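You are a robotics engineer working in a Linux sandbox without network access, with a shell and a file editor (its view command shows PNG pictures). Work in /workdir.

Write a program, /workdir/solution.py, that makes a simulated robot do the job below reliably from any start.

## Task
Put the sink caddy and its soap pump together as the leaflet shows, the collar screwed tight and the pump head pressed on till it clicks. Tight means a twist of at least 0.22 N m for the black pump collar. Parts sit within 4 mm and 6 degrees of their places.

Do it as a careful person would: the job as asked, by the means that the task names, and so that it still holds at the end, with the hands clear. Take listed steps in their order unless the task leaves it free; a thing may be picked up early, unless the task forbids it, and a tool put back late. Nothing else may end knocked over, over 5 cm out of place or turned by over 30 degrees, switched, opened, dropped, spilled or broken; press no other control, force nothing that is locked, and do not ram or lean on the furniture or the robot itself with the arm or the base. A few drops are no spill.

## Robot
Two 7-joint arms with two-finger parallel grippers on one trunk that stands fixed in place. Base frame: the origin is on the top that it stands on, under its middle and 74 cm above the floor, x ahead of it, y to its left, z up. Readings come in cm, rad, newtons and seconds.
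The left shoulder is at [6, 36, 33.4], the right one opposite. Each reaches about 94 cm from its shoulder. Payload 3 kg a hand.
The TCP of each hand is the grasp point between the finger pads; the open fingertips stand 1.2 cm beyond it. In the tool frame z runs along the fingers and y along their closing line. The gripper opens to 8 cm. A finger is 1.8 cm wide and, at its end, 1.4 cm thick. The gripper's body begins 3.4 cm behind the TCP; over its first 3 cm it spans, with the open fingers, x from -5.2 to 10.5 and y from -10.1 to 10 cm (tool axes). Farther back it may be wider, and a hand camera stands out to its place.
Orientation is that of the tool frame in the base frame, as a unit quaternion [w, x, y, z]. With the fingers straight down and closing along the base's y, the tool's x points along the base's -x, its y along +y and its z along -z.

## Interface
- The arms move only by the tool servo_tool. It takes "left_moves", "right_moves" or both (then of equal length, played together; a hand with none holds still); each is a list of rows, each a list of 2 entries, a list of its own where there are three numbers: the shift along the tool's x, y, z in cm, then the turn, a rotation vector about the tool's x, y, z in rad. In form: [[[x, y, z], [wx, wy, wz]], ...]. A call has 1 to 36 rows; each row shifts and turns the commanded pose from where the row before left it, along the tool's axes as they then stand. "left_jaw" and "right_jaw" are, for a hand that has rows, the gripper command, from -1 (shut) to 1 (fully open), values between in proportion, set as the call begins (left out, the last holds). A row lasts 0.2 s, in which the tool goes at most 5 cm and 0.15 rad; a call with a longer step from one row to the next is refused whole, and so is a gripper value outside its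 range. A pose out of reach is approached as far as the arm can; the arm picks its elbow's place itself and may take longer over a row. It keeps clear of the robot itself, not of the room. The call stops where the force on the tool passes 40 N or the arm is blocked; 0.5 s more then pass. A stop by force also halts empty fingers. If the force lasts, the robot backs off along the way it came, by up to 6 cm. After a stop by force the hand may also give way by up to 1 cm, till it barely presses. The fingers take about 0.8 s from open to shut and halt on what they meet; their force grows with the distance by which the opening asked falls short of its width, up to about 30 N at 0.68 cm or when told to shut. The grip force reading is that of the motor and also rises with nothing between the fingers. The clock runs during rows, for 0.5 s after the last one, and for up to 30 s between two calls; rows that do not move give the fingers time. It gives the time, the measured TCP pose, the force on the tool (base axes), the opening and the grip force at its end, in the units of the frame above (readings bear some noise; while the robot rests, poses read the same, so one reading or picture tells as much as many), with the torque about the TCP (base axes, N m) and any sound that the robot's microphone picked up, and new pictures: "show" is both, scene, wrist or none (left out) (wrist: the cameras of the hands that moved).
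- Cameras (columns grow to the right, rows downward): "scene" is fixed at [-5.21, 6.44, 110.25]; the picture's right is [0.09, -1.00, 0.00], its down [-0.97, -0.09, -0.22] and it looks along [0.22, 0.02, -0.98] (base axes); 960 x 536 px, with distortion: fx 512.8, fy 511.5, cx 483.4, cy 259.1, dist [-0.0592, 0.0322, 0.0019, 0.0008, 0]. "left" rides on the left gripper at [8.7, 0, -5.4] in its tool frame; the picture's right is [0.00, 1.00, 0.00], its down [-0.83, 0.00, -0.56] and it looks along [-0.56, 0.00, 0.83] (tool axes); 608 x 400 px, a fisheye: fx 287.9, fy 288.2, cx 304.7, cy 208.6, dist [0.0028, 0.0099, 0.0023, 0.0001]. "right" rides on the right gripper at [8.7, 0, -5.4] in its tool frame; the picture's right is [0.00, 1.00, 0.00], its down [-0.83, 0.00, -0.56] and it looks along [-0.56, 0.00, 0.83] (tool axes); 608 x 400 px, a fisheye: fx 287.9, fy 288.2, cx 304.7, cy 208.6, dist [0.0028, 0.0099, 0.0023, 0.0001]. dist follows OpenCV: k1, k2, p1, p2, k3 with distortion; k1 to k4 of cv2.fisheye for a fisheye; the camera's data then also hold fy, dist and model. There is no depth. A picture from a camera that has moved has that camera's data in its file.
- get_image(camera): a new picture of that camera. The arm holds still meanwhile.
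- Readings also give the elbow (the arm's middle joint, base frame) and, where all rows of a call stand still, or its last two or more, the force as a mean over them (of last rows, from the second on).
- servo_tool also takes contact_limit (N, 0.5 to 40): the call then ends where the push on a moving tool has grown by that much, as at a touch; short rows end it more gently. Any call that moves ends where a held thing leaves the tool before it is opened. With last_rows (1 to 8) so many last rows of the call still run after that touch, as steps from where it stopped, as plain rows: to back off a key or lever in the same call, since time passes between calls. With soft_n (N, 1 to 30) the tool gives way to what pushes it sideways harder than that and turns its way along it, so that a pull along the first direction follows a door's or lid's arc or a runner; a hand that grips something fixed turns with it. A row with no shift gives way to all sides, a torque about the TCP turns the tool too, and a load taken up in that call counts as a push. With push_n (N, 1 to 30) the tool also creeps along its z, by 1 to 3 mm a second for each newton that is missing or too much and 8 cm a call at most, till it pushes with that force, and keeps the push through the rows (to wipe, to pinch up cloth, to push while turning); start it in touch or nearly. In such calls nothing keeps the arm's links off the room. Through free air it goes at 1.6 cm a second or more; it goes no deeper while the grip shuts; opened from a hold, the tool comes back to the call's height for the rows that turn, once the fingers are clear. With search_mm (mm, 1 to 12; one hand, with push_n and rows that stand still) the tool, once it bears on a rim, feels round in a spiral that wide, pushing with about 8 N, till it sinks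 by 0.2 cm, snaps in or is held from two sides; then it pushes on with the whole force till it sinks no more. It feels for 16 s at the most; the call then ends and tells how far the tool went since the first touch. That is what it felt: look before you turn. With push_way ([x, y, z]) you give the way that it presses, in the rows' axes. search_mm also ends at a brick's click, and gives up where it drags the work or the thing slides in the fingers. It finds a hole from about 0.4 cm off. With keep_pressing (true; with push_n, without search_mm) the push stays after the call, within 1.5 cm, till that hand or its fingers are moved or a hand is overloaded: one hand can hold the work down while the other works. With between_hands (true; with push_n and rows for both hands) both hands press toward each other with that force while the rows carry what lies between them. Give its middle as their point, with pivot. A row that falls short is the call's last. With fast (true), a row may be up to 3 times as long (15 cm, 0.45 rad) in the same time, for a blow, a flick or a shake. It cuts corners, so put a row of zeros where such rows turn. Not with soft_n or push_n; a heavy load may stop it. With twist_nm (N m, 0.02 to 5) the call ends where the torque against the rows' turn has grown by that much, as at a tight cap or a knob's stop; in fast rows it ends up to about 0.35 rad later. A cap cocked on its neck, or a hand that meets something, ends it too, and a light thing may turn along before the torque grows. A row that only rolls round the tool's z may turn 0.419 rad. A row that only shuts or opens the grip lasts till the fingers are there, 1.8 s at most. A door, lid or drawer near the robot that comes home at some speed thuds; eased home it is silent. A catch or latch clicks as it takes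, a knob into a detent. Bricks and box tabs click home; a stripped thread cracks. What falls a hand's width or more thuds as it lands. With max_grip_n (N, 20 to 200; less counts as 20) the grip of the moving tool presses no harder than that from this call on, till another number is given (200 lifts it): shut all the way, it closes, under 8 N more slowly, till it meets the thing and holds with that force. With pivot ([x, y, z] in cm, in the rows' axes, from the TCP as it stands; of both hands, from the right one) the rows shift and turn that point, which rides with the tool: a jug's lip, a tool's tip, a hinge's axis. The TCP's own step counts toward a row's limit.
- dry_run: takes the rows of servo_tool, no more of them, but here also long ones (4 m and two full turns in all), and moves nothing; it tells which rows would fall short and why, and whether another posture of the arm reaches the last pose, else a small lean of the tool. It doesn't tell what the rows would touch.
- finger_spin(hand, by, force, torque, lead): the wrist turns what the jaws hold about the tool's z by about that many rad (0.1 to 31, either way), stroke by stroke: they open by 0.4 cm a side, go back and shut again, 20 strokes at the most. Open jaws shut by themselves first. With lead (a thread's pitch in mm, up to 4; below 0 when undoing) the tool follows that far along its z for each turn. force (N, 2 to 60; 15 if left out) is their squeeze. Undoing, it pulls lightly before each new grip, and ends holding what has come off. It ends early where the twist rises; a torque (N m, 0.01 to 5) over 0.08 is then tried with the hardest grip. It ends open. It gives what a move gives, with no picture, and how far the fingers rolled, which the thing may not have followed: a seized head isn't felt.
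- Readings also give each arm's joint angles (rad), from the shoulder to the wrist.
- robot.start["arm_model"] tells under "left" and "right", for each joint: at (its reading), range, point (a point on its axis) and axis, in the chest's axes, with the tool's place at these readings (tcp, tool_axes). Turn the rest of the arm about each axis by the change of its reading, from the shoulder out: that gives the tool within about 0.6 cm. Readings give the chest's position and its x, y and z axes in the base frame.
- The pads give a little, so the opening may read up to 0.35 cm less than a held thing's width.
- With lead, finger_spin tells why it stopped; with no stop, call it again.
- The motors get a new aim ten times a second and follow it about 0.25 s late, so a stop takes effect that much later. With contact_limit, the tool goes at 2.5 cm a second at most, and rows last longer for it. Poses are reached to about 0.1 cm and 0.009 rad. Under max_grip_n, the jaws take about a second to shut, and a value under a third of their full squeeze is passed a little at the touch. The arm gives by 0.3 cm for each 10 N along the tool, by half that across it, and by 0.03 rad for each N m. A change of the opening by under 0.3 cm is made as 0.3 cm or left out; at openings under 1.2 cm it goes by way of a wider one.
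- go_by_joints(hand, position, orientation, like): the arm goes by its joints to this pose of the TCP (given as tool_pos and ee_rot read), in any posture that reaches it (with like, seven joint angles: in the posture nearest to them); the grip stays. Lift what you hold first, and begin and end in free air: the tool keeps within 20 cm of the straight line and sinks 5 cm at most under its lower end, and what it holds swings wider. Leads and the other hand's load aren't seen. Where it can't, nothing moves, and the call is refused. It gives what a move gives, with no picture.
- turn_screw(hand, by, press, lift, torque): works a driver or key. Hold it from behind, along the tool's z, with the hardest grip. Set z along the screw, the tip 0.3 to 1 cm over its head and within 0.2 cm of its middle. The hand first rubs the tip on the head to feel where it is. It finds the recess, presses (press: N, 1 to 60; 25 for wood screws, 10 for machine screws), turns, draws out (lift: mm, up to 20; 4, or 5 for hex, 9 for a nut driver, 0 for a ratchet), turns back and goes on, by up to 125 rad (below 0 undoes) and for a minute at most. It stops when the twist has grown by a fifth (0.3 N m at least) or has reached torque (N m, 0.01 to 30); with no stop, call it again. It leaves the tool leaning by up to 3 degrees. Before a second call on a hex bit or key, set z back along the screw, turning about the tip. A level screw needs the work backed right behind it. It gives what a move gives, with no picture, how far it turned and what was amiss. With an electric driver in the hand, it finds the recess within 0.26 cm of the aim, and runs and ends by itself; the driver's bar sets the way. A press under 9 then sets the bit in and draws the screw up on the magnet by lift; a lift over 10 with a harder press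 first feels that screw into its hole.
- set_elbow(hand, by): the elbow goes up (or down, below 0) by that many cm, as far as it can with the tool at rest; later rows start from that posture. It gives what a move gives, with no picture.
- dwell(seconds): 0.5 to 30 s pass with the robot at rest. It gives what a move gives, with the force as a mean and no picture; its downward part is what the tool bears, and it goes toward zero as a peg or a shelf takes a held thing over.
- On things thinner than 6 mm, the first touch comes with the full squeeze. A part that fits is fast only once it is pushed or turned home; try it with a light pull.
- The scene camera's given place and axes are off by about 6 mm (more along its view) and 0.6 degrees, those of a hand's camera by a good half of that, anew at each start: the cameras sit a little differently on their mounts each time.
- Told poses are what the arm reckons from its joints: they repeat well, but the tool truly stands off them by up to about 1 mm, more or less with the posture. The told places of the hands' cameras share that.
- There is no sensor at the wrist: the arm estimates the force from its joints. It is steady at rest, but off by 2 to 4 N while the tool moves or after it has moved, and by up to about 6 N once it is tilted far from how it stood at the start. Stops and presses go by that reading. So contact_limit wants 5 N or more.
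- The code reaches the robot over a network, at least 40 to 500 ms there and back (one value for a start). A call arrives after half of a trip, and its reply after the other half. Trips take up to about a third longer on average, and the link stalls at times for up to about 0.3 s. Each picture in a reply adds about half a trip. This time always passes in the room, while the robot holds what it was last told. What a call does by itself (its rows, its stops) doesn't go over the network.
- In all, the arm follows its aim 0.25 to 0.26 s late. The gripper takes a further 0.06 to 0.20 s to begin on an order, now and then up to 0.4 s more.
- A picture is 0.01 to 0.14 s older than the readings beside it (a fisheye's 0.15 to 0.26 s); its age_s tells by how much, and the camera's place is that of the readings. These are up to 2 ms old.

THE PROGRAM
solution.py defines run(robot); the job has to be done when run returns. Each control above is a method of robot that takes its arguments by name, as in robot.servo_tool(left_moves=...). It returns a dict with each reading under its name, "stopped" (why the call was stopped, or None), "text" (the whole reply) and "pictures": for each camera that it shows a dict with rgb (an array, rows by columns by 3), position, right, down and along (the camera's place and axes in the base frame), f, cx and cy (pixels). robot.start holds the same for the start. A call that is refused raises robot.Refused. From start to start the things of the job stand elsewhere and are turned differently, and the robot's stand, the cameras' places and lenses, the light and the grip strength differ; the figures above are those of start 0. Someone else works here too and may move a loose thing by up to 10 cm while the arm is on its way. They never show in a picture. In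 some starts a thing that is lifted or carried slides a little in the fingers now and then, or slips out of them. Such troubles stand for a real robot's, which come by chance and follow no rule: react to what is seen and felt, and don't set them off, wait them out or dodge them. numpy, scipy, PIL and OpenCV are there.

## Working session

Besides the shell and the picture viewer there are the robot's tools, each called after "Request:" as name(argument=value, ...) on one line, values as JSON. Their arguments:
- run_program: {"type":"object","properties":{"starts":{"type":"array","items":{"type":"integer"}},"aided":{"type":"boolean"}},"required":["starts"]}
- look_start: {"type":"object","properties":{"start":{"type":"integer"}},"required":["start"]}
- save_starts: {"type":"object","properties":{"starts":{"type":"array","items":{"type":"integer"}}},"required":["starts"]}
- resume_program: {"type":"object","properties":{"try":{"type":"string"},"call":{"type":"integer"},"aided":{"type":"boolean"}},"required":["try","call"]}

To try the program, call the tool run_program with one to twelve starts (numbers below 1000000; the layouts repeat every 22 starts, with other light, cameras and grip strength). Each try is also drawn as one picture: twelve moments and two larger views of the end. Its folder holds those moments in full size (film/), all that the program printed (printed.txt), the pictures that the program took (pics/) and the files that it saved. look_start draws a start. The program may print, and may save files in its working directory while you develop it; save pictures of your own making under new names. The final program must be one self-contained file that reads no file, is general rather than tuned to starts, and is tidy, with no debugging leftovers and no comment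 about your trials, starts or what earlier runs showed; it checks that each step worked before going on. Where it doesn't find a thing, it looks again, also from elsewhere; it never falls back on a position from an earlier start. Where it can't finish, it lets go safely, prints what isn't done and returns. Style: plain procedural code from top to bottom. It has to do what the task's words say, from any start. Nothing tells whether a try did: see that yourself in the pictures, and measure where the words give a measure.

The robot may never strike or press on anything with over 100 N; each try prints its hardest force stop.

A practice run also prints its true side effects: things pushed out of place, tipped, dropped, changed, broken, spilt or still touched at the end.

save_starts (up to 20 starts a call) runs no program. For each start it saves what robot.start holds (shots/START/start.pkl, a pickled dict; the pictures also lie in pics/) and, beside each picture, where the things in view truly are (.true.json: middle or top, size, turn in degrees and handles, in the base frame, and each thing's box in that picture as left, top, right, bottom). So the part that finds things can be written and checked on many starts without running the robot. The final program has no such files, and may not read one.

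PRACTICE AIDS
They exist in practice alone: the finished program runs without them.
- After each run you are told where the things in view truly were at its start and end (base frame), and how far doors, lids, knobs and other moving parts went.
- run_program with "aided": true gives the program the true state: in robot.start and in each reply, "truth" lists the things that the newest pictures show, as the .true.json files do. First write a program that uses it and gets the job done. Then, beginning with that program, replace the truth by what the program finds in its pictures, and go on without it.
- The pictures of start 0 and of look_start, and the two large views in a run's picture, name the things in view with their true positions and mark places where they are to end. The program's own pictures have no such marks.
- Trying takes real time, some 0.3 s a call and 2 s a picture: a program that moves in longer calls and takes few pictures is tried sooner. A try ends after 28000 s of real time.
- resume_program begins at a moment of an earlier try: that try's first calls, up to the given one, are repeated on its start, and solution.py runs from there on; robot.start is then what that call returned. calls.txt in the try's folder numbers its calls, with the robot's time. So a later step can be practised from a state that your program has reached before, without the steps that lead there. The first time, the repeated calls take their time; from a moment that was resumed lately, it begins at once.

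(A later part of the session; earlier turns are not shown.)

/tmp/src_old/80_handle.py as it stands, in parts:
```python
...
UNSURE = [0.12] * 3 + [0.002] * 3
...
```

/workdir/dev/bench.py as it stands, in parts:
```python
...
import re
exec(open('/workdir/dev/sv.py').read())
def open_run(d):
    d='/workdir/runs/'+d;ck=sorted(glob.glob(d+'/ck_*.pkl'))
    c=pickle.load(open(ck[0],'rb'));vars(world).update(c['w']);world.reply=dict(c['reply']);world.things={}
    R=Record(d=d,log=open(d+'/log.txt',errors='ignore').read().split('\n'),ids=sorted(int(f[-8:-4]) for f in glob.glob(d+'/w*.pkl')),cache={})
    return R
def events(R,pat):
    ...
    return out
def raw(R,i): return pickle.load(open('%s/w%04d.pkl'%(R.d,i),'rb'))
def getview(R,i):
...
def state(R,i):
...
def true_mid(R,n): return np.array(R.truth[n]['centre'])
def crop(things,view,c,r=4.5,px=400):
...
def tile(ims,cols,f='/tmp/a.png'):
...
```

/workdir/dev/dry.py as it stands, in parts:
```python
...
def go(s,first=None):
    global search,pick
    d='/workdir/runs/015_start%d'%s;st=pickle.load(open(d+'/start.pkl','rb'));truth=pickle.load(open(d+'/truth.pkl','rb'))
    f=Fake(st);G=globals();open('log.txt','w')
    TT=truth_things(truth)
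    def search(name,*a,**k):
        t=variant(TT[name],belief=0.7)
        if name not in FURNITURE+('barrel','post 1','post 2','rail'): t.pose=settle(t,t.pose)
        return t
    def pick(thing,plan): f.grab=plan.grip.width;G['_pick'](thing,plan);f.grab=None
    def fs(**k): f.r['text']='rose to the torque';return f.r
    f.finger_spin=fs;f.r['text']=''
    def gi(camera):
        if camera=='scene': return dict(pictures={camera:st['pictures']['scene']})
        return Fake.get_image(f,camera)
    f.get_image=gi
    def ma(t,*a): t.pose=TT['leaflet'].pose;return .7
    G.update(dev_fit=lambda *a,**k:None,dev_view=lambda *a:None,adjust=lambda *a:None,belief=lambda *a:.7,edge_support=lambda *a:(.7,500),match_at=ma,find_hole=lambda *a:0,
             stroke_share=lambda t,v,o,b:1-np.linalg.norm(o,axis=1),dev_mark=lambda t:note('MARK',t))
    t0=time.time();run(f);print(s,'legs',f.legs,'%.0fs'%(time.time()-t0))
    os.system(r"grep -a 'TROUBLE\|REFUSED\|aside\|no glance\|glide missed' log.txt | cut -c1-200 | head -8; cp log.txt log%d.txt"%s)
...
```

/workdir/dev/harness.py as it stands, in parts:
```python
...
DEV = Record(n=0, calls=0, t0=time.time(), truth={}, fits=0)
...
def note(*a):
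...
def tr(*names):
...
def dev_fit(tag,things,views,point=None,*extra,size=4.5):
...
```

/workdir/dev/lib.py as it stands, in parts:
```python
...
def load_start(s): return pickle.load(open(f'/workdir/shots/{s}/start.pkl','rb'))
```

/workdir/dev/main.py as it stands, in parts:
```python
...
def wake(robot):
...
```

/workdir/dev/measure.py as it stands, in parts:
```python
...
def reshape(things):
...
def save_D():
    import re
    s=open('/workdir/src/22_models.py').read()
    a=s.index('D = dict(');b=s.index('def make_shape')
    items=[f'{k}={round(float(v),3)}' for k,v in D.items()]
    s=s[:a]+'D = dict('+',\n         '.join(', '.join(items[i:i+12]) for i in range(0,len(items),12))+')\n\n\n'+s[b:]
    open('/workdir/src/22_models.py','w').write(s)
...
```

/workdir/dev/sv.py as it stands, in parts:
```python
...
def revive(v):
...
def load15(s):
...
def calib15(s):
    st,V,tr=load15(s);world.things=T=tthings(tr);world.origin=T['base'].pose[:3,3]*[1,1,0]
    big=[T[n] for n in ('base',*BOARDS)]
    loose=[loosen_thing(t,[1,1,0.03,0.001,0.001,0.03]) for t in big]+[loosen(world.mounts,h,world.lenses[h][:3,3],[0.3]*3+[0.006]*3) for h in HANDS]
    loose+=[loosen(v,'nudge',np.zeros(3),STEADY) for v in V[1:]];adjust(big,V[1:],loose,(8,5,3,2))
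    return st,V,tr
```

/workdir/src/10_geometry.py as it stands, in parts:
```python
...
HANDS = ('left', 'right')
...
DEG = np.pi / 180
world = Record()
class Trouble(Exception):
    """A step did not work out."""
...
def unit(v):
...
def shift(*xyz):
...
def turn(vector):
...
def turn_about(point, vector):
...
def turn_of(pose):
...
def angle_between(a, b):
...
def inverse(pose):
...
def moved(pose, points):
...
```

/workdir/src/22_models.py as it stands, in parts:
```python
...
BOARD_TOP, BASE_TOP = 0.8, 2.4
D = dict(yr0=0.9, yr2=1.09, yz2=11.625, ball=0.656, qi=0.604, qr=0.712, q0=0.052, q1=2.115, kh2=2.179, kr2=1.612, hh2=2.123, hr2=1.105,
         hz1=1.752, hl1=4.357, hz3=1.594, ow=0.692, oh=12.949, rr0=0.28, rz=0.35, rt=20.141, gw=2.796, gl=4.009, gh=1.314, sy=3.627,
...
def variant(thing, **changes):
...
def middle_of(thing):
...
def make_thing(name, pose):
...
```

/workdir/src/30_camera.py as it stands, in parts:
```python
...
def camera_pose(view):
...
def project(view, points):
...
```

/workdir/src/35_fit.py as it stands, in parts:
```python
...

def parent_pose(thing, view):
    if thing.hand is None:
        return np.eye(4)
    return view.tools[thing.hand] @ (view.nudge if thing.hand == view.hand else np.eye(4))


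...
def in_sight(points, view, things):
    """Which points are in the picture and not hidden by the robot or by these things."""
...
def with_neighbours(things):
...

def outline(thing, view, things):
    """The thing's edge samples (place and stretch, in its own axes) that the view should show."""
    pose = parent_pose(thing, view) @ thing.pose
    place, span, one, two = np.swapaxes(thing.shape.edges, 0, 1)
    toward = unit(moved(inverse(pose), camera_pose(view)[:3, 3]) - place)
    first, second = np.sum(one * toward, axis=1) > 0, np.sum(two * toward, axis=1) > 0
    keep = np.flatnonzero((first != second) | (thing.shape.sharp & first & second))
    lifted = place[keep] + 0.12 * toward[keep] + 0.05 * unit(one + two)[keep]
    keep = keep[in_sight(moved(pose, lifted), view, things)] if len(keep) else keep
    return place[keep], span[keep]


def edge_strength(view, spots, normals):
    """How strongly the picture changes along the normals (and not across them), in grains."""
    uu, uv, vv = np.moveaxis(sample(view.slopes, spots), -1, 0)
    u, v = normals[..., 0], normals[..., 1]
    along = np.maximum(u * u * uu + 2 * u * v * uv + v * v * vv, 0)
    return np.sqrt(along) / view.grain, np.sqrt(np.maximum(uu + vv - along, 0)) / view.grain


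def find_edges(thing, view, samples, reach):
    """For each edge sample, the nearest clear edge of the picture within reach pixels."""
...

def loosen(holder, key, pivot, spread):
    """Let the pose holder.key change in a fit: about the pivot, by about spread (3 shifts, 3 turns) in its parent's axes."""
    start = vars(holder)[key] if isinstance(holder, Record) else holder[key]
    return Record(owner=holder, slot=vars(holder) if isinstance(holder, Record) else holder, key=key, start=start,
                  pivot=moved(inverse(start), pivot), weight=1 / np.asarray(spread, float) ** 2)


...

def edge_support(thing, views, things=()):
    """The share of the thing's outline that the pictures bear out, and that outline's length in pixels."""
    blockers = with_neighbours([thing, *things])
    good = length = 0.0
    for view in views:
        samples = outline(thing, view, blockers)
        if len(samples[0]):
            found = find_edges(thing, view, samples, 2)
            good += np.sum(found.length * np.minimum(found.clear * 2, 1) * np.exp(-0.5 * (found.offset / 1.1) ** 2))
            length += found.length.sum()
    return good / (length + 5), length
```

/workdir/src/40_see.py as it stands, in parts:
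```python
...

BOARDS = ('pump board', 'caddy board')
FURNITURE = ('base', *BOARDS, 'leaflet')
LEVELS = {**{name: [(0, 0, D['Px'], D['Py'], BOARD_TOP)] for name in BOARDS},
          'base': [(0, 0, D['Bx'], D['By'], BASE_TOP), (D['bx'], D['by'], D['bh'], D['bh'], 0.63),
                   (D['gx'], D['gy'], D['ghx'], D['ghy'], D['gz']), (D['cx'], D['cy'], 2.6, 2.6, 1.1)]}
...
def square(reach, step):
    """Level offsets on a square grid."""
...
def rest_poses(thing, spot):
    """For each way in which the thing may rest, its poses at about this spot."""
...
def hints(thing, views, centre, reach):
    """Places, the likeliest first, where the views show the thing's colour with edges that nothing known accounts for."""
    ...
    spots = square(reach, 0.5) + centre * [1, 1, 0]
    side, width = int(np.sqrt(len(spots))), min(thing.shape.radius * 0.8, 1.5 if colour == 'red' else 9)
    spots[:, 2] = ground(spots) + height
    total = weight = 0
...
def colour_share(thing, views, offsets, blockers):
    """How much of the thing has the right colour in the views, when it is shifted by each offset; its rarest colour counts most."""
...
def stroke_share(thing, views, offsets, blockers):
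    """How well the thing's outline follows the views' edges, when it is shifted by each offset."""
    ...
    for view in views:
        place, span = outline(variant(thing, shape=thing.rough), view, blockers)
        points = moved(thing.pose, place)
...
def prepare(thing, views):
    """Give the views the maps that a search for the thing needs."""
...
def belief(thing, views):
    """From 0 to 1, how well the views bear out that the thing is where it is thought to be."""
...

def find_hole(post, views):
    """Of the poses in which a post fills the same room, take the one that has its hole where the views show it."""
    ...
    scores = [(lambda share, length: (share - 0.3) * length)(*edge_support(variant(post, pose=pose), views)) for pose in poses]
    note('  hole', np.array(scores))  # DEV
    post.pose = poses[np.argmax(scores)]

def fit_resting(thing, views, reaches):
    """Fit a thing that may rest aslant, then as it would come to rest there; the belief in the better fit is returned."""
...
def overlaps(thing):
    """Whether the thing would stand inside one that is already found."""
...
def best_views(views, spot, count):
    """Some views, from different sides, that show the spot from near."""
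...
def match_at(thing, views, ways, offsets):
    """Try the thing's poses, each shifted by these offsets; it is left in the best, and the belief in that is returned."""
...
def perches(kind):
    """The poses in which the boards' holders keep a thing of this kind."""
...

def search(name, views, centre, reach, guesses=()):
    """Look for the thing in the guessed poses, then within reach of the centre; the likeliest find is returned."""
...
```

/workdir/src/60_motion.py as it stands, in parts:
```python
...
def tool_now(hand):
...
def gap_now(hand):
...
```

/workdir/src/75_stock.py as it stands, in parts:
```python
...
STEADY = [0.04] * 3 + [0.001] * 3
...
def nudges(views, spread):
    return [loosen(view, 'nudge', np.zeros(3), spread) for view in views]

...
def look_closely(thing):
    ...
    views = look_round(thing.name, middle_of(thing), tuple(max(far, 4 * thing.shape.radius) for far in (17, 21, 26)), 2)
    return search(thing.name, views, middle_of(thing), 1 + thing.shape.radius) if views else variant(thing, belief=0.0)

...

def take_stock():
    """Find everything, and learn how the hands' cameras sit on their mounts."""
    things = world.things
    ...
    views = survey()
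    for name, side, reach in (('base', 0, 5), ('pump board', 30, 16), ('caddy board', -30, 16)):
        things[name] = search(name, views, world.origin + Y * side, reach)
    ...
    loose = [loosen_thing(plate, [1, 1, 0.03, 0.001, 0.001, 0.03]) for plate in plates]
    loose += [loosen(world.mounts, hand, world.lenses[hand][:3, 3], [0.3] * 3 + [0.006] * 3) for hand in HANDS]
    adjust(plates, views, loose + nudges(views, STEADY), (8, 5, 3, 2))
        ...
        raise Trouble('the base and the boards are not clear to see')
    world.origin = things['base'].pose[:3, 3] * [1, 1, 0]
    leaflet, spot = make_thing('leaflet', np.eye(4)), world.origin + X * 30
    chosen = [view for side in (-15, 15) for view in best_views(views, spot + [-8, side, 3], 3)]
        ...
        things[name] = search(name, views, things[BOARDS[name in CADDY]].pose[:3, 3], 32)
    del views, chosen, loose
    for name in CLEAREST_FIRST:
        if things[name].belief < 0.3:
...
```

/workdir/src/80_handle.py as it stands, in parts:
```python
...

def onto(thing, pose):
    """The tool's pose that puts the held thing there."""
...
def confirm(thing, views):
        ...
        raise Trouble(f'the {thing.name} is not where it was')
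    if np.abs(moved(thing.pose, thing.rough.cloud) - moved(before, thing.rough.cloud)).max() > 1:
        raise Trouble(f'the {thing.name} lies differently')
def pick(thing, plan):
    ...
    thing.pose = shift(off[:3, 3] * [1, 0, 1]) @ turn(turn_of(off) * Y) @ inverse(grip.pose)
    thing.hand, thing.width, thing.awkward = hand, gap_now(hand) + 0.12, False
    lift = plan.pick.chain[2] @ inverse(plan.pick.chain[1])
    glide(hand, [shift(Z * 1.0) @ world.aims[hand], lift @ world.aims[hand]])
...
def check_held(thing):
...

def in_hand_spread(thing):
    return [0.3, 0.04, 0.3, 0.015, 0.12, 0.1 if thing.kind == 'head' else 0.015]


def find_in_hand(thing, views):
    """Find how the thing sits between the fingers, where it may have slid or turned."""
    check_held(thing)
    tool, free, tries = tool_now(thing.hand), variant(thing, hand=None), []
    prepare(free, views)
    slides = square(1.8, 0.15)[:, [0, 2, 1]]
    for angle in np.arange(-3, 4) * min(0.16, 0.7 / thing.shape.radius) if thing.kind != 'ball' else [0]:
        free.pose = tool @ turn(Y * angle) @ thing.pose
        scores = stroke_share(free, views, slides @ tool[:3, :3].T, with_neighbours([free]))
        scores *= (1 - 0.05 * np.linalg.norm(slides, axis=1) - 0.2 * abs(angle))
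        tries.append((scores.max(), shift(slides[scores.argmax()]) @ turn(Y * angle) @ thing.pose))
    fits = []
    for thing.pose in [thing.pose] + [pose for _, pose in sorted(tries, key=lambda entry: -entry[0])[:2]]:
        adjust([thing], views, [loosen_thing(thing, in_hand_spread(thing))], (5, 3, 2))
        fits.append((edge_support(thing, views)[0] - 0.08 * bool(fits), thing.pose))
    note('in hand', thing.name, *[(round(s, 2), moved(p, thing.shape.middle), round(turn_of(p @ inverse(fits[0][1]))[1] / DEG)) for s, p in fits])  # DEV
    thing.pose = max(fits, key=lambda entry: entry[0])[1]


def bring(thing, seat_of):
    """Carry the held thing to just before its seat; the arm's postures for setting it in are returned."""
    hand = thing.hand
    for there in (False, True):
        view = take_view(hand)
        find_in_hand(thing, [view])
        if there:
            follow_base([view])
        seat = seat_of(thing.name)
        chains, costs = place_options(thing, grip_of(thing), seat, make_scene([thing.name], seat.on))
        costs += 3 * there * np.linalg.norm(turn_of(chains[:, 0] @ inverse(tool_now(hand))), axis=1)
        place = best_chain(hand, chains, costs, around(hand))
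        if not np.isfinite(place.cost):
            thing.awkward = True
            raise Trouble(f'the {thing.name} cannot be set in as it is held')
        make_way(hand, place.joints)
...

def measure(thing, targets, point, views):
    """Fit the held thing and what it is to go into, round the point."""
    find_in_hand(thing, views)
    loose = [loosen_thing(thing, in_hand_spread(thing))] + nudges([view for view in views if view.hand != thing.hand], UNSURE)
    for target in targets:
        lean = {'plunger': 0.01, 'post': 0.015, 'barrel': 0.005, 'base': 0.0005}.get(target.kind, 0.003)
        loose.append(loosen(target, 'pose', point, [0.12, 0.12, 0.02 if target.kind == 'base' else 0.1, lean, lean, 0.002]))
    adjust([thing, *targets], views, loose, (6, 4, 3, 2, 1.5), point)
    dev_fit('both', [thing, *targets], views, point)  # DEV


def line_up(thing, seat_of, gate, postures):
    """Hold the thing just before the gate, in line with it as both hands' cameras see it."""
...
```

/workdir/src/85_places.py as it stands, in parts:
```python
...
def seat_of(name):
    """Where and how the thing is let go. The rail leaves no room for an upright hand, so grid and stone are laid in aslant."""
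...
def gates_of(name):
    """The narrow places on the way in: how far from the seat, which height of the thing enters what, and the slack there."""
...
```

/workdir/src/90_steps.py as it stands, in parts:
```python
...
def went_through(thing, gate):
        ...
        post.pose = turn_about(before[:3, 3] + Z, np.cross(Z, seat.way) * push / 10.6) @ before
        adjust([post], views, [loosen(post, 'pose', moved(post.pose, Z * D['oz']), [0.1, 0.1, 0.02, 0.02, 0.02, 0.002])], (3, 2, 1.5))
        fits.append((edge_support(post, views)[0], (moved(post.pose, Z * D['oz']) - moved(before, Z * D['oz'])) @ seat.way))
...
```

```bash
cd /workdir && python - <<'E'
import re
p='src/35_fit.py';s=open(p).read()
a=s.index('def outline(');b=s.index('def edge_strength')
s=s[:a]+'''def outline(thing, view, things):
    """The thing's edge samples that the view should show: place, stretch and, on its rim, the way out (in its own axes)."""
    pose = parent_pose(thing, view) @ thing.pose
    place, span, one, two = np.swapaxes(thing.shape.edges, 0, 1)
    toward = unit(moved(inverse(pose), camera_pose(view)[:3, 3]) - place)
    first, second = np.sum(one * toward, axis=1) > 0, np.sum(two * toward, axis=1) > 0
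    keep = np.flatnonzero((first != second) | (thing.shape.sharp & first & second))
    lifted = place[keep] + 0.12 * toward[keep] + 0.05 * unit(one + two)[keep]
    keep = keep[in_sight(moved(pose, lifted), view, things)] if len(keep) else keep
    return place[keep], span[keep], ((one + two) * (first != second)[:, None])[keep]


'''+s[b:]
a=s.index('def loosen(');b=s.index('def edge_support')
s=s[:a]+'''def loosen(owners, key, pivot, spread):
    """Let these owners' poses move as one in a fit: about the pivot, by about spread (3 shifts, 3 turns) in their parent's axes."""
    return Record(owners=owners, key=key, pivot=pivot, change=np.eye(4), weight=1 / np.asarray(spread, float) ** 2)


def loosen_thing(thing, spread):
    return loosen([thing], 'pose', np.zeros(3) if thing.hand else moved(thing.pose, thing.shape.middle), spread)


def edge_rates(thing, view, found, loose):
    """By how many pixels each loose part's shifts and turns would move the found edge samples across their edges."""
    slope = np.stack([np.sum((project(view, found.points + 0.01 * axis) - found.spots) * found.normals, axis=1)
                      for axis in np.eye(3)], axis=1) / 0.01
    rates = np.zeros((len(slope), len(loose), 6))
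    for k, part in enumerate(loose):
        if any(owner is thing for owner in part.owners):
            parent, sign = parent_pose(thing, view), 1
        elif (part.owners[0] is view and thing.hand != view.hand) or (part.owners[0] is world.mounts and part.key == view.hand):
            parent, sign = view.tools[view.hand], -1
        else:
            continue
        lever = np.cross(found.points - moved(parent @ part.change, part.pivot), slope)
        rates[:, k] = sign * np.hstack([slope @ parent[:3, :3], lever @ parent[:3, :3]])
    return rates.reshape(len(slope), -1), slope


def adjust(things, views, loose, reaches=(6, 4, 2.5, 1.5), focus=None):
    """Move what is loose (things, views' nudges, cameras' mounts) till the things' outlines lie on the pictures' edges.

    Blur makes a thing look a little thicker or thinner than it is, so each may also swell a little in each view."""
    size = 6 * len(loose)
    blockers = with_neighbours(things)
    for reach in reaches:
        sights = [(thing, view, outline(thing, view, blockers)) for thing in things for view in views]
        sights = [sight for sight in sights if len(sight[2][0])]
        matrix = np.diag(np.concatenate([part.weight for part in loose] + [np.full(len(sights), 1 / SWELL ** 2)]))
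        for _ in range(2 if sights else 0):
            gone = [[*(moved(part.change, part.pivot) - part.pivot), *turn_of(part.change)] for part in loose]
            pull = -matrix[:, :size] @ np.ravel(gone)
            rates, offsets, weights = [], [], []
            for k, (thing, view, samples) in enumerate(sights):
                found = find_edges(thing, view, samples, reach)
                rate, slope = edge_rates(thing, view, found, loose)
                outward = np.sum(slope @ (parent_pose(thing, view) @ thing.pose)[:3, :3] * samples[2], axis=1)
                rates.append(np.hstack([rate, np.sign(outward)[:, None] * (np.arange(len(sights)) == k)]))
                offsets.append(found.offset)
                away = 0 if focus is None else np.linalg.norm(found.points - focus, axis=1) / 5
                weights.append(found.clear * found.length / 4 / (1 + away ** 4))
            rates, offsets, weights = np.vstack(rates), np.concatenate(offsets), np.concatenate(weights)
            step = np.zeros(len(matrix))
            for _ in range(5):
                trust = weights / (1 + ((offsets - rates @ step) / (0.4 * reach)) ** 2) ** 2 / (0.5 + 0.25 * reach) ** 2
                step = np.linalg.solve(matrix + (rates.T * trust) @ rates, pull + (rates.T * trust) @ offsets)
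            for part, row in zip(loose, step[:size].reshape(-1, 6)):
                change = shift(row[:3]) @ turn_about(moved(part.change, part.pivot), row[3:])
                part.change = change @ part.change
                for owner in part.owners:
                    slot = owner if owner is world.mounts else vars(owner)
                    slot[part.key] = change @ slot[part.key]


'''+s[b:]
s=s.replace("def parent_pose(","SWELL = 0.4\n\n\ndef parent_pose(",1)
open(p,'w').write(s)
import glob
for p in glob.glob('src/*.py'):
    s=open(p).read();t=s
    t=t.replace("place, span = outline(","place, span, _ = outline(")
    t=t.replace("loosen(view, 'nudge'","loosen([view], 'nudge'").replace("loosen(world.mounts, hand","loosen([world.mounts], hand").replace("loosen(target, 'pose'","loosen([target], 'pose'").replace("loosen(post, 'pose'","loosen([post], 'pose'")
    t=t.replace("ball=0.656","ball=0.7").replace("qr=0.712","qr=0.7")
    if t!=s: open(p,'w').write(t)
s=open('dev/sv.py').read().replace("loosen(world.mounts,h","loosen([world.mounts],h").replace("loosen(v,'nudge'","loosen([v],'nudge'");open('dev/sv.py','w').write(s)
E
python - <<'E'
import json
for t in json.load(open('/workdir/shots/0/pics/000_scene.true.json')) if True else []:
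    try: print(t['name'],t.get('size'),end='; ')
    except Exception as e: print(t);break
E
cat > /tmp/b2.py <<'E'
exec(open('/workdir/dev/bench.py').read())
# in-hand bias along the ray, own view only, with and without swell
for d in ('017_start22','017_start23','017_start27'):
    R=open_run(d)
    for n,txt in events(R,'gripped')[:6]:
        name=txt.split()[1];ids=[i for i in R.ids if i>n]
        T=state(R,ids[0]);t=T[name]
        if not t.hand: continue
        ref=t.pose;hand=t.hand;out=[]
        for i in ids[:6]:
            T=state(R,i);t=T[name];v=getview(R,i)
            if not t.hand: break
            if v.hand!=hand: continue
            tru=moved(inverse(tool_now(hand)),true_mid(R,name));row=[]
            for SWELL,sp in ((1e-3,0.3),(0.4,0.3),(0.4,0.1)):
                t.pose=ref;adjust([t],[v],[loosen_thing(t,[sp,0.04,sp,.015,.12,.015])],(5,3,2));e=moved(t.pose,t.shape.middle)-tru
                row+=[e@[-.83,0,.56],e@[.56,0,.83]]
            out.append(row+[e[1],edge_support(t,[v])[0]])
        print(d[-2:],name,np.mean(out,0),np.std(out,0)[[0,2,4]])
E
OPENBLAS_NUM_THREADS=1 python /tmp/b2.py 2>&1 | sed -E 's/ +/ /g'
```

```text
time_s
22 bottle [ 0.07 -0.06 0.06 -0.07 0.06 -0.07 0.07 0.77] [0.02 0.03 0.03]
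22 barrel [ 0.09 -0.02 0.06 -0.03 0.04 -0.03 0.05 0.7 ] [0.02 0.03 0.03]
22 ball [ 0.21 -0.05 0.2 -0.05 0.15 -0.05 0.02 0.77] [0.04 0.03 0.02]
22 spring [ 0.2 -0.05 0.15 -0.05 0.08 -0.05 0.05 0.6 ] [0.01 0.04 0.03]
22 plunger [-0.06 -0.05 -0.08 -0.05 -0.1 -0.05 0.04 0.79] [0.02 0.01 0.02]
22 collar [-0.05 -0.05 -0.06 -0.05 -0.05 -0.05 -0.02 0.84] [0.02 0.02 0.02]
23 bottle [-0.05 -0.02 -0.02 -0.02 -0.02 -0.02 0.02 0.67] [0.03 0.02 0.02]
23 barrel [ 0.02 -0.02 0. -0.01 -0.01 -0.02 -0. 0.61] [0.01 0.01 0.01]
23 ball [ 0.17 -0.01 0.17 -0.01 0.13 -0.01 0.04 0.68] [0.05 0.04 0.03]
23 spring [ 0.14 -0.03 0.09 -0.04 0.07 -0.03 0. 0.48] [0.12 0.08 0.02]
23 plunger [0.19 0.02 0.2 0.02 0.13 0.02 0.03 0.72] [0.02 0.02 0.01]
23 collar [ 0.06 -0.05 0.02 -0.05 0.05 -0.05 0.01 0.58] [0.03 0.05 0.04]
27 bottle [-0.01 -0.06 -0.04 -0.08 -0.04 -0.08 0.08 0.74] [0.04 0.04 0.04]
27 barrel [ 0.01 -0.13 -0.03 -0.14 -0.02 -0.14 0. 0.8 ] [0. 0.01 0.01]
27 ball [ 0.1 -0.07 0.13 -0.07 0.22 -0.07 0.02 0.62] [0.04 0.04 0.02]
```

```bash
cd /workdir && python - <<'E'
p='src/22_models.py';s=open(p).read().replace("ball=0.7,","ball=0.69,").replace("qr=0.7,","qr=0.692,");open(p,'w').write(s)
p='src/80_handle.py';s=open(p).read()
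a=s.index('def in_hand_spread');b=s.index('def bring(')
s=s[:a]+'''def in_hand_spread(thing):
    return [0.1, 0.04, 0.1, 0.015, 0.06, 0.06 if thing.kind == 'head' else 0.015]


def possible_slides(thing):
    """Shifts after which the thing is still between the pads, but for those that the hand's camera could hardly see."""
    slides = square(1.8, 0.15)[:, [0, 2, 1]]
    points = moved(thing.taken, thing.shape.cloud)
    touching = points[np.abs(points[:, 1]) > thing.width / 2 - 0.15][:, ::2]
    ray = unit(world.lenses[thing.hand][:3, 3])
    possible = np.abs(slides @ ray) < 1.6 * np.abs(slides @ np.cross(ray, Y)) + 0.05
    if len(touching):
        possible &= cdist(-slides[:, ::2], touching - [0, 0.2], 'chebyshev').min(axis=1) < 0.8
    return np.vstack([np.zeros(3), slides[possible]])


def find_in_hand(thing, views):
    """Find how the thing sits between the fingers, where it may have slid or turned since it was taken."""
    check_held(thing)
    tool, free, slides, tries = tool_now(thing.hand), variant(thing, hand=None), possible_slides(thing), []
    prepare(free, views)
    for angle in np.arange(-4, 5) * min(0.14, 0.7 / thing.shape.radius) if thing.kind != 'ball' else [0]:
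        free.pose = tool @ turn(Y * angle) @ thing.taken
        scores = stroke_share(free, views, slides @ tool[:3, :3].T, with_neighbours([free]))
        scores *= (1 - 0.05 * np.linalg.norm(slides, axis=1) - 0.2 * abs(angle))
        tries.append((scores.max(), shift(slides[scores.argmax()]) @ turn(Y * angle) @ thing.taken))
    fits, starts = [], [thing.taken]
    for pose in [thing.pose] + [pose for _, pose in sorted(tries, key=lambda entry: -entry[0])[:2]]:
        if all(farthest(thing, pose, other) > 0.3 for other in starts):
            starts.append(pose)
    for thing.pose in starts:
        adjust([thing], views, [loosen_thing(thing, in_hand_spread(thing))], (5, 3, 2))
        fits.append((np.mean([edge_support(thing, [view])[0] for view in views]) - 0.08 * bool(fits), thing.pose))
    note('in hand', thing.name, *[(round(s, 2), moved(p, thing.shape.middle) - moved(thing.taken, thing.shape.middle), round(turn_of(p @ inverse(thing.taken))[1] / DEG)) for s, p in fits])  # DEV
    thing.pose = max(fits, key=lambda entry: entry[0])[1]


'''+s[b:]
s=s.replace("    thing.hand, thing.width, thing.awkward = hand, gap_now(hand) + 0.12, False\n","    thing.hand, thing.width, thing.taken, thing.awkward = hand, gap_now(hand) + 0.12, thing.pose, False\n")
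s=s.replace("np.abs(moved(thing.pose, thing.rough.cloud) - moved(before, thing.rough.cloud)).max() > 1:","farthest(thing, thing.pose, before) > 1:")
s=s.replace('''def onto(''','''def farthest(thing, one, other):
    """How far the thing's points are apart, at most, in two poses."""
    points = thing.shape.middle[None] if thing.kind == 'ball' else thing.rough.cloud
    return np.linalg.norm(moved(one, points) - moved(other, points), axis=1).max()


def onto(''')
a=s.index('def measure(');b=s.index('def line_up')
s=s[:a]+'''def measure(thing, targets, point, views):
    """Fit the held thing and, round the point, the things that it is to go into; these move as one."""
    find_in_hand(thing, views)
    lean = {'post': 0.015, 'base': 0.0005}.get(targets[0].kind, 0.002)
    loose = [loosen_thing(thing, in_hand_spread(thing)), *nudges([view for view in views if view.hand != thing.hand], UNSURE),
             loosen(targets, 'pose', point, [0.1, 0.1, 0.02, lean, lean, 0.003])]
    adjust([thing, *targets], views, loose, (6, 4, 3, 2, 1.5), point)
    dev_fit('both', [thing, *targets], views, point)  # DEV


'''+s[b:]
open(p,'w').write(s)
E
cat > /tmp/b3.py <<'E'
exec(open('/workdir/dev/bench.py').read())
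ims=[]
GR={'bottle':['base'],'barrel':['bottle'],'ball':['barrel','bottle'],'spring':['barrel','bottle'],'plunger':['barrel','bottle'],'collar':['barrel','bottle','plunger']}
for d in ('017_start22','017_start23','017_start27'):
    R=open_run(d);keep={};cur=None
    grip=events(R,'gripped')
    for n,txt in events(R,'both '):
        if n>205: break
        name=txt.split()[1]
        g=[k for k,t in grip if k<n][-1]
        if cur!=g:
            ref=state(R,[i for i in R.ids if i>g][0])[name].pose;cur=g;pose=ref
        T=state(R,n);t=T[name];t.taken=ref;t.pose=pose
        if name not in ('bottle','barrel','ball'):
            for k,p in keep.items(): T[k].pose=p
        world.reply[t.hand+'_finger_gap']=t.width
        V=[getview(R,n),getview(R,[i for i in R.ids if i<n][-1])]
        tg=[T[k] for k in GR[name]];seat=seat_of(name);gate=gates_of(name)[0];pt=moved(seat.pose,Z*gate.height)-seat.way*gate.depth
        t0=time.time();measure(t,tg,pt,V);pose=t.pose
        if name not in('bottle','barrel'): keep={k:T[k].pose for k in ('barrel','bottle')}
        e=[middle_of(x)-true_mid(R,x.name) for x in (t,*tg)]
        print(d[-2:],n,name,e[0],*[(x.name,ee) for x,ee in zip(tg,e[1:])],'REL',(e[0]-e[1])[:2],'%.1fs'%(time.time()-t0))
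        if d[-2:]=='23' and n in(119,151,176,201): ims+=[crop([t,*tg],v,pt,px=360) for v in V]
tile(ims,4)
E
OPENBLAS_NUM_THREADS=1 python /tmp/b3.py 2>&1 | sed -E 's/ +/ /g; s/array//g'
```

```text
22 56 bottle [ 0.08 0.06 -0.05] ('base', ([ 0.02, 0.06, -0.07])) REL [ 0.06 -0.01] 0.5s
22 80 barrel [0.01 0.03 0.03] ('bottle', ([ 0.11, -0.01, -0.05])) REL [-0.1 0.04] 0.5s
22 83 barrel [0.04 0.06 0.05] ('bottle', ([ 0.11, 0.02, -0.06])) REL [-0.07 0.04] 0.5s
22 86 barrel [0.04 0.06 0.06] ('bottle', ([ 0.12, 0.02, -0.07])) REL [-0.08 0.04] 0.5s
22 110 ball [ 0.16 0.02 -0.07] ('barrel', ([ 0.06, 0.08, -0.01])) ('bottle', ([ 0.05, 0.16, -0.06])) REL [ 0.1 -0.06] 0.3s
22 113 ball [ 0.14 0.04 -0.03] ('barrel', ([0.03, 0.05, 0.02])) ('bottle', ([-0.05, 0.02, -0.07])) REL [ 0.11 -0.01] 0.3s
22 139 spring [ 0.04 0.08 -0. ] ('barrel', ([-0.09, 0.12, 0.02])) ('bottle', ([-0.17, 0.09, -0.07])) REL [ 0.14 -0.05] 0.5s
22 142 spring [ 0.06 0.1 -0.05] ('barrel', ([-0.09, 0.11, 0.02])) ('bottle', ([-0.17, 0.08, -0.08])) REL [ 0.15 -0.01] 0.6s
22 168 plunger [ 0.04 -0.04 0.1 ] ('barrel', ([-0.05, -0.1 , 0.02])) ('bottle', ([-0.12, -0.03, -0.07])) REL [0.09 0.05] 0.5s
22 171 plunger [ 0.08 -0.07 0.06] ('barrel', ([-0.05, -0.1 , 0.02])) ('bottle', ([-0.12, -0.03, -0.07])) REL [0.13 0.03] 0.5s
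22 197 collar [ 0.06 -0.02 0.08] ('barrel', ([-0.07, -0.02, 0.03])) ('bottle', ([-0.14, 0.05, -0.07])) ('plunger', ([0.09, 0.03, 0.01])) REL [ 0.12 -0. ] 0.6s
22 200 collar [ 0.08 -0.01 0.02] ('barrel', ([-0.06, -0.01, 0.02])) ('bottle', ([-0.14, 0.06, -0.07])) ('plunger', ([ 0.11, -0.03, 0. ])) REL [ 0.14 -0.01] 0.6s
23 58 bottle [ 0.03 -0.03 -0.07] ('base', ([-0.09, 0.04, -0.08])) REL [ 0.12 -0.07] 0.6s
23 86 barrel [ 0.03 -0.01 0.03] ('bottle', ([ 0.03, 0.04, -0.02])) REL [ 0. -0.05] 0.6s
23 113 ball [-0.06 -0.04 0.01] ('barrel', ([-0.03, -0.11, 0.04])) ('bottle', ([-0.08, -0.13, 0.02])) REL [-0.04 0.07] 0.3s
23 116 ball [-0.14 -0.02 0. ] ('barrel', ([-0.11, -0.11, -0.01])) ('bottle', ([-0.16, -0.17, 0.03])) REL [-0.02 0.09] 0.4s
23 119 ball [-0.1 -0. -0.02] ('barrel', ([-0.12, -0.1 , -0.02])) ('bottle', ([-0.12, -0.17, 0.03])) REL [0.01 0.1 ] 0.3s
23 145 spring [ 0.05 0.03 -0.02] ('barrel', ([ 0.02, -0.05, -0.02])) ('bottle', ([ 0.01, -0.12, 0.03])) REL [0.04 0.08] 0.5s
23 148 spring [ 0.11 0.02 -0.05] ('barrel', ([ 0.04, -0.03, -0.02])) ('bottle', ([ 0.03, -0.1 , 0.03])) REL [0.06 0.05] 0.4s
23 151 spring [ 0.08 -0.02 -0.02] ('barrel', ([ 0.02, -0.01, -0.02])) ('bottle', ([ 0.01, -0.07, 0.03])) REL [ 0.06 -0.01] 0.4s
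23 176 plunger [ 0.03 0.03 -0.05] ('barrel', ([ 0.02, 0.02, -0.02])) ('bottle', ([ 0.01, -0.05, 0.03])) REL [0.01 0.01] 0.5s
23 201 collar [0.01 0.01 0.02] ('barrel', ([-0.01, -0.03, -0.02])) ('bottle', ([-0.02, 0.01, 0.03])) ('plunger', ([ 0.02, 0.07, -0.19])) REL [0.03 0.03] 0.6s
27 57 bottle [-0.01 0.06 -0.05] ('base', ([-0.1 , 0.15, -0.02])) REL [ 0.09 -0.08] 0.5s
27 81 barrel [-0.04 -0.02 0.09] ('bottle', ([ 0.05, -0.01, 0.04])) REL [-0.1 -0.02] 0.5s
27 125 ball [-0.19 0.04 -0.05] ('barrel', ([-0.07, -0.02, 0.04])) ('bottle', ([-0.01, -0.03, 0.04])) REL [-0.12 0.05] 0.3s
27 128 ball [-0.24 -0.04 0.03] ('barrel', ([-0.08, -0.04, 0.05])) ('bottle', ([-0.15, -0. , 0.05])) REL [-0.16 -0. ] 0.3s
```

View /tmp/a.png

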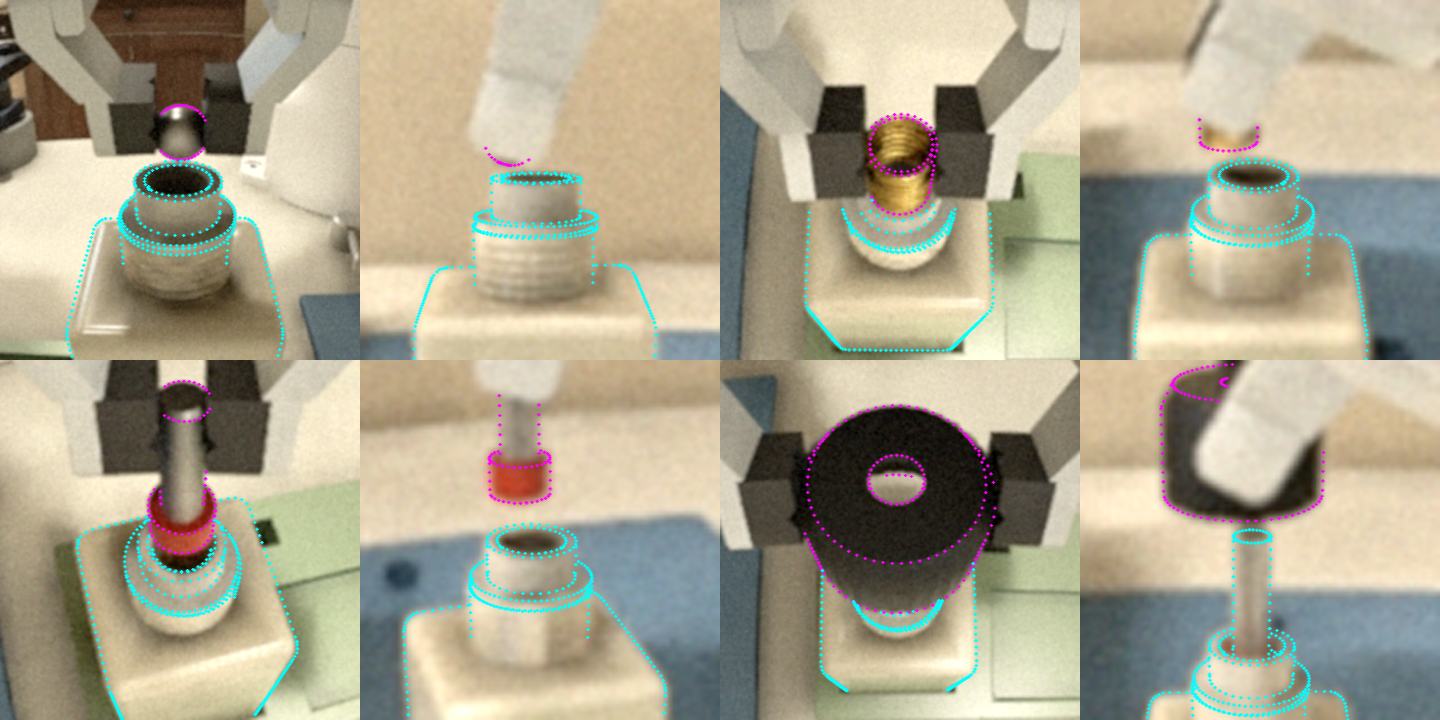

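```bash
cd /workdir && python - <<'E'
p='src/40_see.py';s=open(p).read()
s=s.replace("min(thing.shape.radius * 0.8, 1.5 if colour == 'red' else 9)","1.5 if colour == 'red' else thing.shape.radius * 0.8")
s=s.replace('''    note('  hole', np.array(scores))  # DEV
    post.pose = poses[np.argmax(scores)]''','''    note('  hole', np.array(scores))  # DEV
    post.pose = poses[np.argmax(scores) * (max(scores) > scores[0] + lead)]''')
s=s.replace("def find_hole(post, views):","def find_hole(post, views, lead=0):")
a=s.index('def search(')
s=s[:a]+'''def search(name, views, centre, reach, guess=None):
    """Look for the thing in its holder and in the guessed pose, then within reach of the centre; the likeliest find is returned."""
    world.things.pop(name, None)
    thing = make_thing(name, shift(centre))
    prepare(thing, views)
    finds = [(0.0, thing.pose)]

    def likeliest():
        return max(finds, key=lambda entry: entry[0])

    for thing.pose in perches(thing.kind):
        chosen = best_views(views, middle_of(thing), 4)
        if chosen and not overlaps(thing) and np.abs(middle_of(thing) - centre)[:2].max() < reach + 1:
            adjust([thing], chosen, [loosen_thing(thing, [0.2, 0.2, 0.03, 0.01, 0.01, 0.02])], (4, 2.5, 1.5))
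            finds.append((belief(thing, chosen) * 1.15, thing.pose))
            note('  perch', name, finds[-1][0], middle_of(thing), len(chosen))  # DEV
    if guess is not None and likeliest()[0] < SURE:
        thing.pose = guess
        chosen = best_views(views, middle_of(thing), 4)
        finds.append((fit_resting(thing, chosen, (6, 4, 2.5, 1.5)) * 0.9 if chosen else 0.0, thing.pose))
    span = min(9, 0.7 + thing.shape.radius * (0.8 if name == 'bottle' else 0.5))
    for spot in hints(thing, views, centre, reach)[:6] if likeliest()[0] < SURE else []:
        chosen = best_views(views, spot, 4)
        if chosen and likeliest()[0] < SURE:
            finds.append((match_at(thing, chosen, rest_poses(thing, spot), square(span, 0.3 + span / 25)), thing.pose))
            note('  try', name, spot, finds[-1][0], middle_of(thing), len(chosen))  # DEV
    thing.belief, thing.pose = likeliest()
    note('search', name, thing.belief, middle_of(thing), angle_between(thing.pose[:3, 2], Z) / DEG, 'TRUE', tr(name))  # DEV
    return thing
'''
s=s.replace("BOARDS = (","SURE = 0.45\nBOARDS = (",1)
open(p,'w').write(s)
p='src/75_stock.py';s=open(p).read()
s=s.replace("return search(thing.name, views, middle_of(thing), 1 + thing.shape.radius) if","return search(thing.name, views, middle_of(thing), 1 + thing.shape.radius, thing.pose) if")
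a=s.index("    for name, side, reach in (('base', 0, 5)");b=s.index("    world.origin = things['base'].pose[:3, 3] * [1, 1, 0]\n    leaflet")
s=s[:a]+"    find_plates(views)\n"+s[b:]
s=s.replace('''def take_stock():
    """Find everything, and learn how the hands' cameras sit on their mounts."""''','''def find_plates(views):
    """Find the base and the boards, and learn from them how the hands' cameras sit on their mounts."""
    things, support = world.things, {name: 0.0 for name in LEVELS}
    for _ in range(2):
        for name, side, reach in (('base', 0, 6), ('pump board', 30, 18), ('caddy board', -30, 18)):
            if support[name] < 0.55:
                things[name] = search(name, views, world.origin + Y * side, reach, things['base'].pose if name == 'base' else None)
        plates = [things[name] for name in LEVELS]
        loose = [loosen_thing(plate, [1, 1, 0.03, 0.001, 0.001, 0.03]) for plate in plates]
        loose += [loosen([world.mounts], hand, world.lenses[hand][:3, 3], [0.3] * 3 + [0.006] * 3) for hand in HANDS]
        adjust(plates, views, loose + nudges(views, STEADY), (8, 5, 3, 2))
        support = {plate.name: edge_support(plate, views)[0] for plate in plates}
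        note('plates', *[(t.name, middle_of(t), round(support[t.name], 2), tr(t.name)) for t in plates])  # DEV
        if min(support.values()) > 0.55:
            return
    if min(support.values()) < 0.25:
        raise Trouble('the base and the boards are not clear to see')


def take_stock():
    """Find everything."""''')
s=s.replace("    del views, chosen, loose\n","    del views, chosen\n")
open(p,'w').write(s)
E
cat > dev/stock.py <<'E'
# offline take_stock on saved survey views:  stock.py DIR...
exec(open('/workdir/dev/bench.py').read())
def stock(d,verbose=False):
    G=globals();D_='/workdir/runs/'+d
    if os.path.exists(D_+'/truth.pkl'):
        st,V,truth=load15(int(d.split('start')[1]));scene=V[0];V=V[1:]
    else:
        ids=sorted(int(f[-8:-4]) for f in glob.glob(D_+'/w*.pkl'));log=open(D_+'/log.txt',errors='ignore').read()
        last=int(re.search(r'\[(\d+) t\d+ r\d+\] plates',log)[1]);c=[pickle.load(open('%s/w%04d.pkl'%(D_,i),'rb')) for i in ids if i<=last];truth=c[-1]['truth']
        ck=sorted(glob.glob(D_+'/ck_*.pkl'))
        if ck: open_run(d)
        else: wake(Record(start=load_start(int(d.split('start')[1]))))
        world.things={};world.mounts={h:np.eye(4) for h in HANDS};world.whites={k:[] for k in world.whites};world.built=[];world.decoys=[]
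        V=[revive(x['view']) for x in c];scene=V[0];V=V[1:]
        for v in V: v.nudge=np.eye(4)
    lost=[]
    G.update(park=lambda *a:None,survey=lambda:V,take_view=lambda c:scene,find=lambda n:lost.append(n),tr=lambda *a:'')
    G['note']=(lambda *a:print(*[round(float(x),2) if isinstance(x,float) else x for x in a])) if verbose else (lambda *a:None)
    t0=time.time();take_stock();out=[]
    for n,t in world.things.items():
        if n in truth:
            e=min(np.linalg.norm(middle_of(t)-truth[m]['centre']) for m in truth if m[:4]==n[:4] and (n[:4]=='post' or m==n))
            if e>0.35+0.6*(n=='leaflet')+0.4*(n=='head') or t.belief<0.4 and n not in FURNITURE: out.append('%s e%.2f b%.2f'%(n,e,t.belief))
    print(d,'%.0fs'%(time.time()-t0),'plates',[round(float(edge_support(world.things[n],V)[0]),2) for n in LEVELS],'; '.join(out),'LOST' if lost else '',*lost,flush=True)
    return V,truth
if __name__=='__main__':
    for d in sys.argv[1:]: stock(d.rstrip('v'),d[-1]=='v')
E
export OPENBLAS_NUM_THREADS=1
(python dev/stock.py 017_start30 017_start22 017_start23 017_start27 015_start25 015_start26 015_start28 015_start32 > /tmp/s1.txt 2>&1 &  python dev/stock.py 015_start22 015_start33 015_start35 015_start37 015_start38 015_start40 015_start41 015_start43 > /tmp/s2.txt 2>&1; wait); cat /tmp/s1.txt /tmp/s2.txt | tail -30
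```

```text
AttributeError: 'types.SimpleNamespace' object has no attribute 'go_by_joints'

During handling of the above exception, another exception occurred:

Traceback (most recent call last):
  File "/workdir/dev/stock.py", line 27, in <module>
    for d in sys.argv[1:]: stock(d.rstrip('v'),d[-1]=='v')
                           ~~~~~^^^^^^^^^^^^^^^^^^^^^^^^^^
  File "/workdir/dev/stock.py", line 19, in stock
    t0=time.time();take_stock();out=[]
                   ~~~~~~~~~~^^
  File "/workdir/src/75_stock.py", line 122, in take_stock
    things['base'] = find_base()
                     ~~~~~~~~~^^
  File "/workdir/src/75_stock.py", line 93, in find_base
    views = [view for view in views if view.hand] + glance(hand, ahead, from_bearing(0, 75), distances=(42, 48))
                                                    ~~~~~~^^^^^^^^^^^^^^^^^^^^^^^^^^^^^^^^^^^^^^^^^^^^^^^^^^^^^^
  File "/workdir/src/65_watch.py", line 62, in glance
    watch(hand, point, cost_of, **options)
    ~~~~~^^^^^^^^^^^^^^^^^^^^^^^^^^^^^^^^^
  File "/workdir/src/65_watch.py", line 55, in watch
    travel(hand, best.tool, best.joints)
    ~~~~~~^^^^^^^^^^^^^^^^^^^^^^^^^^^^^^
  File "/workdir/src/60_motion.py", line 179, in travel
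    go_leg(hand, leg)
    ~~~~~~^^^^^^^^^^^
  File "/workdir/src/60_motion.py", line 159, in go_leg
    except world.robot.Refused as refusal:
           ^^^^^^^^^^^^^^^^^^^
AttributeError: 'types.SimpleNamespace' object has no attribute 'Refused'
```

```bash
cd /workdir && export OPENBLAS_NUM_THREADS=1; grep -a '^01' /tmp/s1.txt /tmp/s2.txt | cut -c1-200; python dev/stock.py 017_start30v 2>&1 | head -8 | cut -c1-200
```

```text
/tmp/s1.txt:017_start30 51s plates [0.76, 0.71, 0.77]  
/tmp/s1.txt:017_start22 53s plates [0.78, 0.79, 0.8]  
/tmp/s1.txt:017_start23 44s plates [0.74, 0.74, 0.7]  
/tmp/s1.txt:017_start27 63s plates [0.78, 0.74, 0.75]  
/tmp/s1.txt:015_start25 49s plates [0.79, 0.81, 0.81]  
/tmp/s1.txt:015_start26 39s plates [0.76, 0.74, 0.8] ball e15.95 b0.00 LOST ball
/tmp/s1.txt:015_start28 38s plates [0.75, 0.7, 0.82]  
/tmp/s1.txt:015_start32 44s plates [0.75, 0.79, 0.78]  
/tmp/s2.txt:015_start22 47s plates [0.77, 0.79, 0.81]  
  try base [34.  11.   2.4] 0.86 [34.22 10.81  1.2 ] 1
search base 0.86 [34.22 10.81  1.2 ] 0.01 TRUE 
  try base [28.33 11.81  2.4 ] 0.49 [33.41 10.81  1.24] 4
search base 0.49 [33.41 10.81  1.24] 0.49 TRUE 
  try pump board [36.83 38.31  0.8 ] 0.29 [36.59 39.42  2.51] 4
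search pump board 0.29 [36.59 39.42  2.51] 0.07 TRUE 
  try caddy board [ 32.83 -19.69   0.8 ] 0.33 [ 36.46 -18.67   1.43] 4
search caddy board 0.33 [ 36.46 -18.67   1.43] 0.3 TRUE 
```

```bash
cd /workdir && export OPENBLAS_NUM_THREADS=1; (python dev/stock.py 015_start33v 2>&1 | head -8 | cut -c1-200) & (python dev/stock.py 015_start26v 2>&1 | grep -a ' ball' | cut -c1-200); wait; python - <<'E'
import pickle
for s in (33,26):
    t=pickle.load(open(f'/workdir/runs/015_start{s}/truth.pkl','rb'));print(s,{k:t[k]['centre'] for k in ('base','ball','pump board')})
E
```

```text
  try base [28.  30.   2.4] 0.26 [28.21 25.3   1.2 ] 1
  try base [51.5 11.   2.4] 0.13 [53.63  9.3   1.2 ] 1
search base 0.26 [28.21 25.3   1.2 ] 0.01 TRUE 
watch left 7.66 [26.12 -1.59 34.68] [ 1.06 -0.4   0.11  2.47 -0.25  1.05 -1.6 ]
Traceback (most recent call last):
  File "/workdir/src/60_motion.py", line 156, in go_leg
    take_in(world.robot.go_by_joints(hand=hand, position=goal[:3, 3].tolist(), like=joints.tolist(),
            ^^^^^^^^^^^^^^^^^^^^^^^^
search ball 0.0 [32.45 44.93  0.62] 0.0 TRUE 
015_start26 40s plates [0.76, 0.74, 0.8] ball e15.95 b0.00 LOST ball
33 {'base': [29.0, 15.8, 1.2], 'ball': [28.5, 36.3, 1.5], 'pump board': [31.8, 44.8, 2.5]}
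26 {'base': [29.0, 15.8, 1.2], 'ball': [43.6, 56.3, 1.5], 'pump board': [32.5, 45.0, 2.5]}
```

```bash
cd /workdir && export OPENBLAS_NUM_THREADS=1; python - <<'E'
p='src/40_see.py';s=open(p).read()
s=s.replace("1.5 if colour == 'red' else thing.shape.radius * 0.8","1.5 if colour == 'red' else min(thing.shape.radius * 0.8, 9)")
s=s.replace("span = min(9, 0.7 + thing.shape.radius * (0.8 if name == 'bottle' else 0.5))","span = 0.7 + thing.shape.radius * (0.75 if name in ('bottle', *FURNITURE) else 0.5)")
s=s.replace("square(span, 0.3 + span / 25)","square(span, 0.28 + span / 30)")
open(p,'w').write(s)
E
cat > /tmp/b4.py <<'E'
exec(open('/workdir/dev/bench.py').read())
st,V,tr_=calib15(26);V=V[1:];t=world.things['ball'];prepare(t,V);ch=best_views(V,middle_of(t),4)
off=square(1.3,.32);print(stroke_share(t,ch,off,with_neighbours([t])).max(),colour_share(t,ch[:2],off,with_neighbours([t])).max(),belief(t,ch),edge_support(t,ch),[edge_support(t,[v]) for v in ch])
tile([crop([t],v,middle_of(t),3,300) for v in ch],4)
E
python /tmp/b4.py
```

```text
0.09609041441099557 0.5275797998186699 0.4286737308116031 (np.float64(0.20922013820524146), np.float64(103.30587582870692)) [(np.float64(0.40499805971264685), np.float64(30.707734035113244)), (np.float64(0.1702971922236951), np.float64(21.815167191122136)), (np.float64(0.046272134554616755), np.float64(22.63591155459426)), (np.float64(0.07098327249435235), np.float64(28.14706304787729))]
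```

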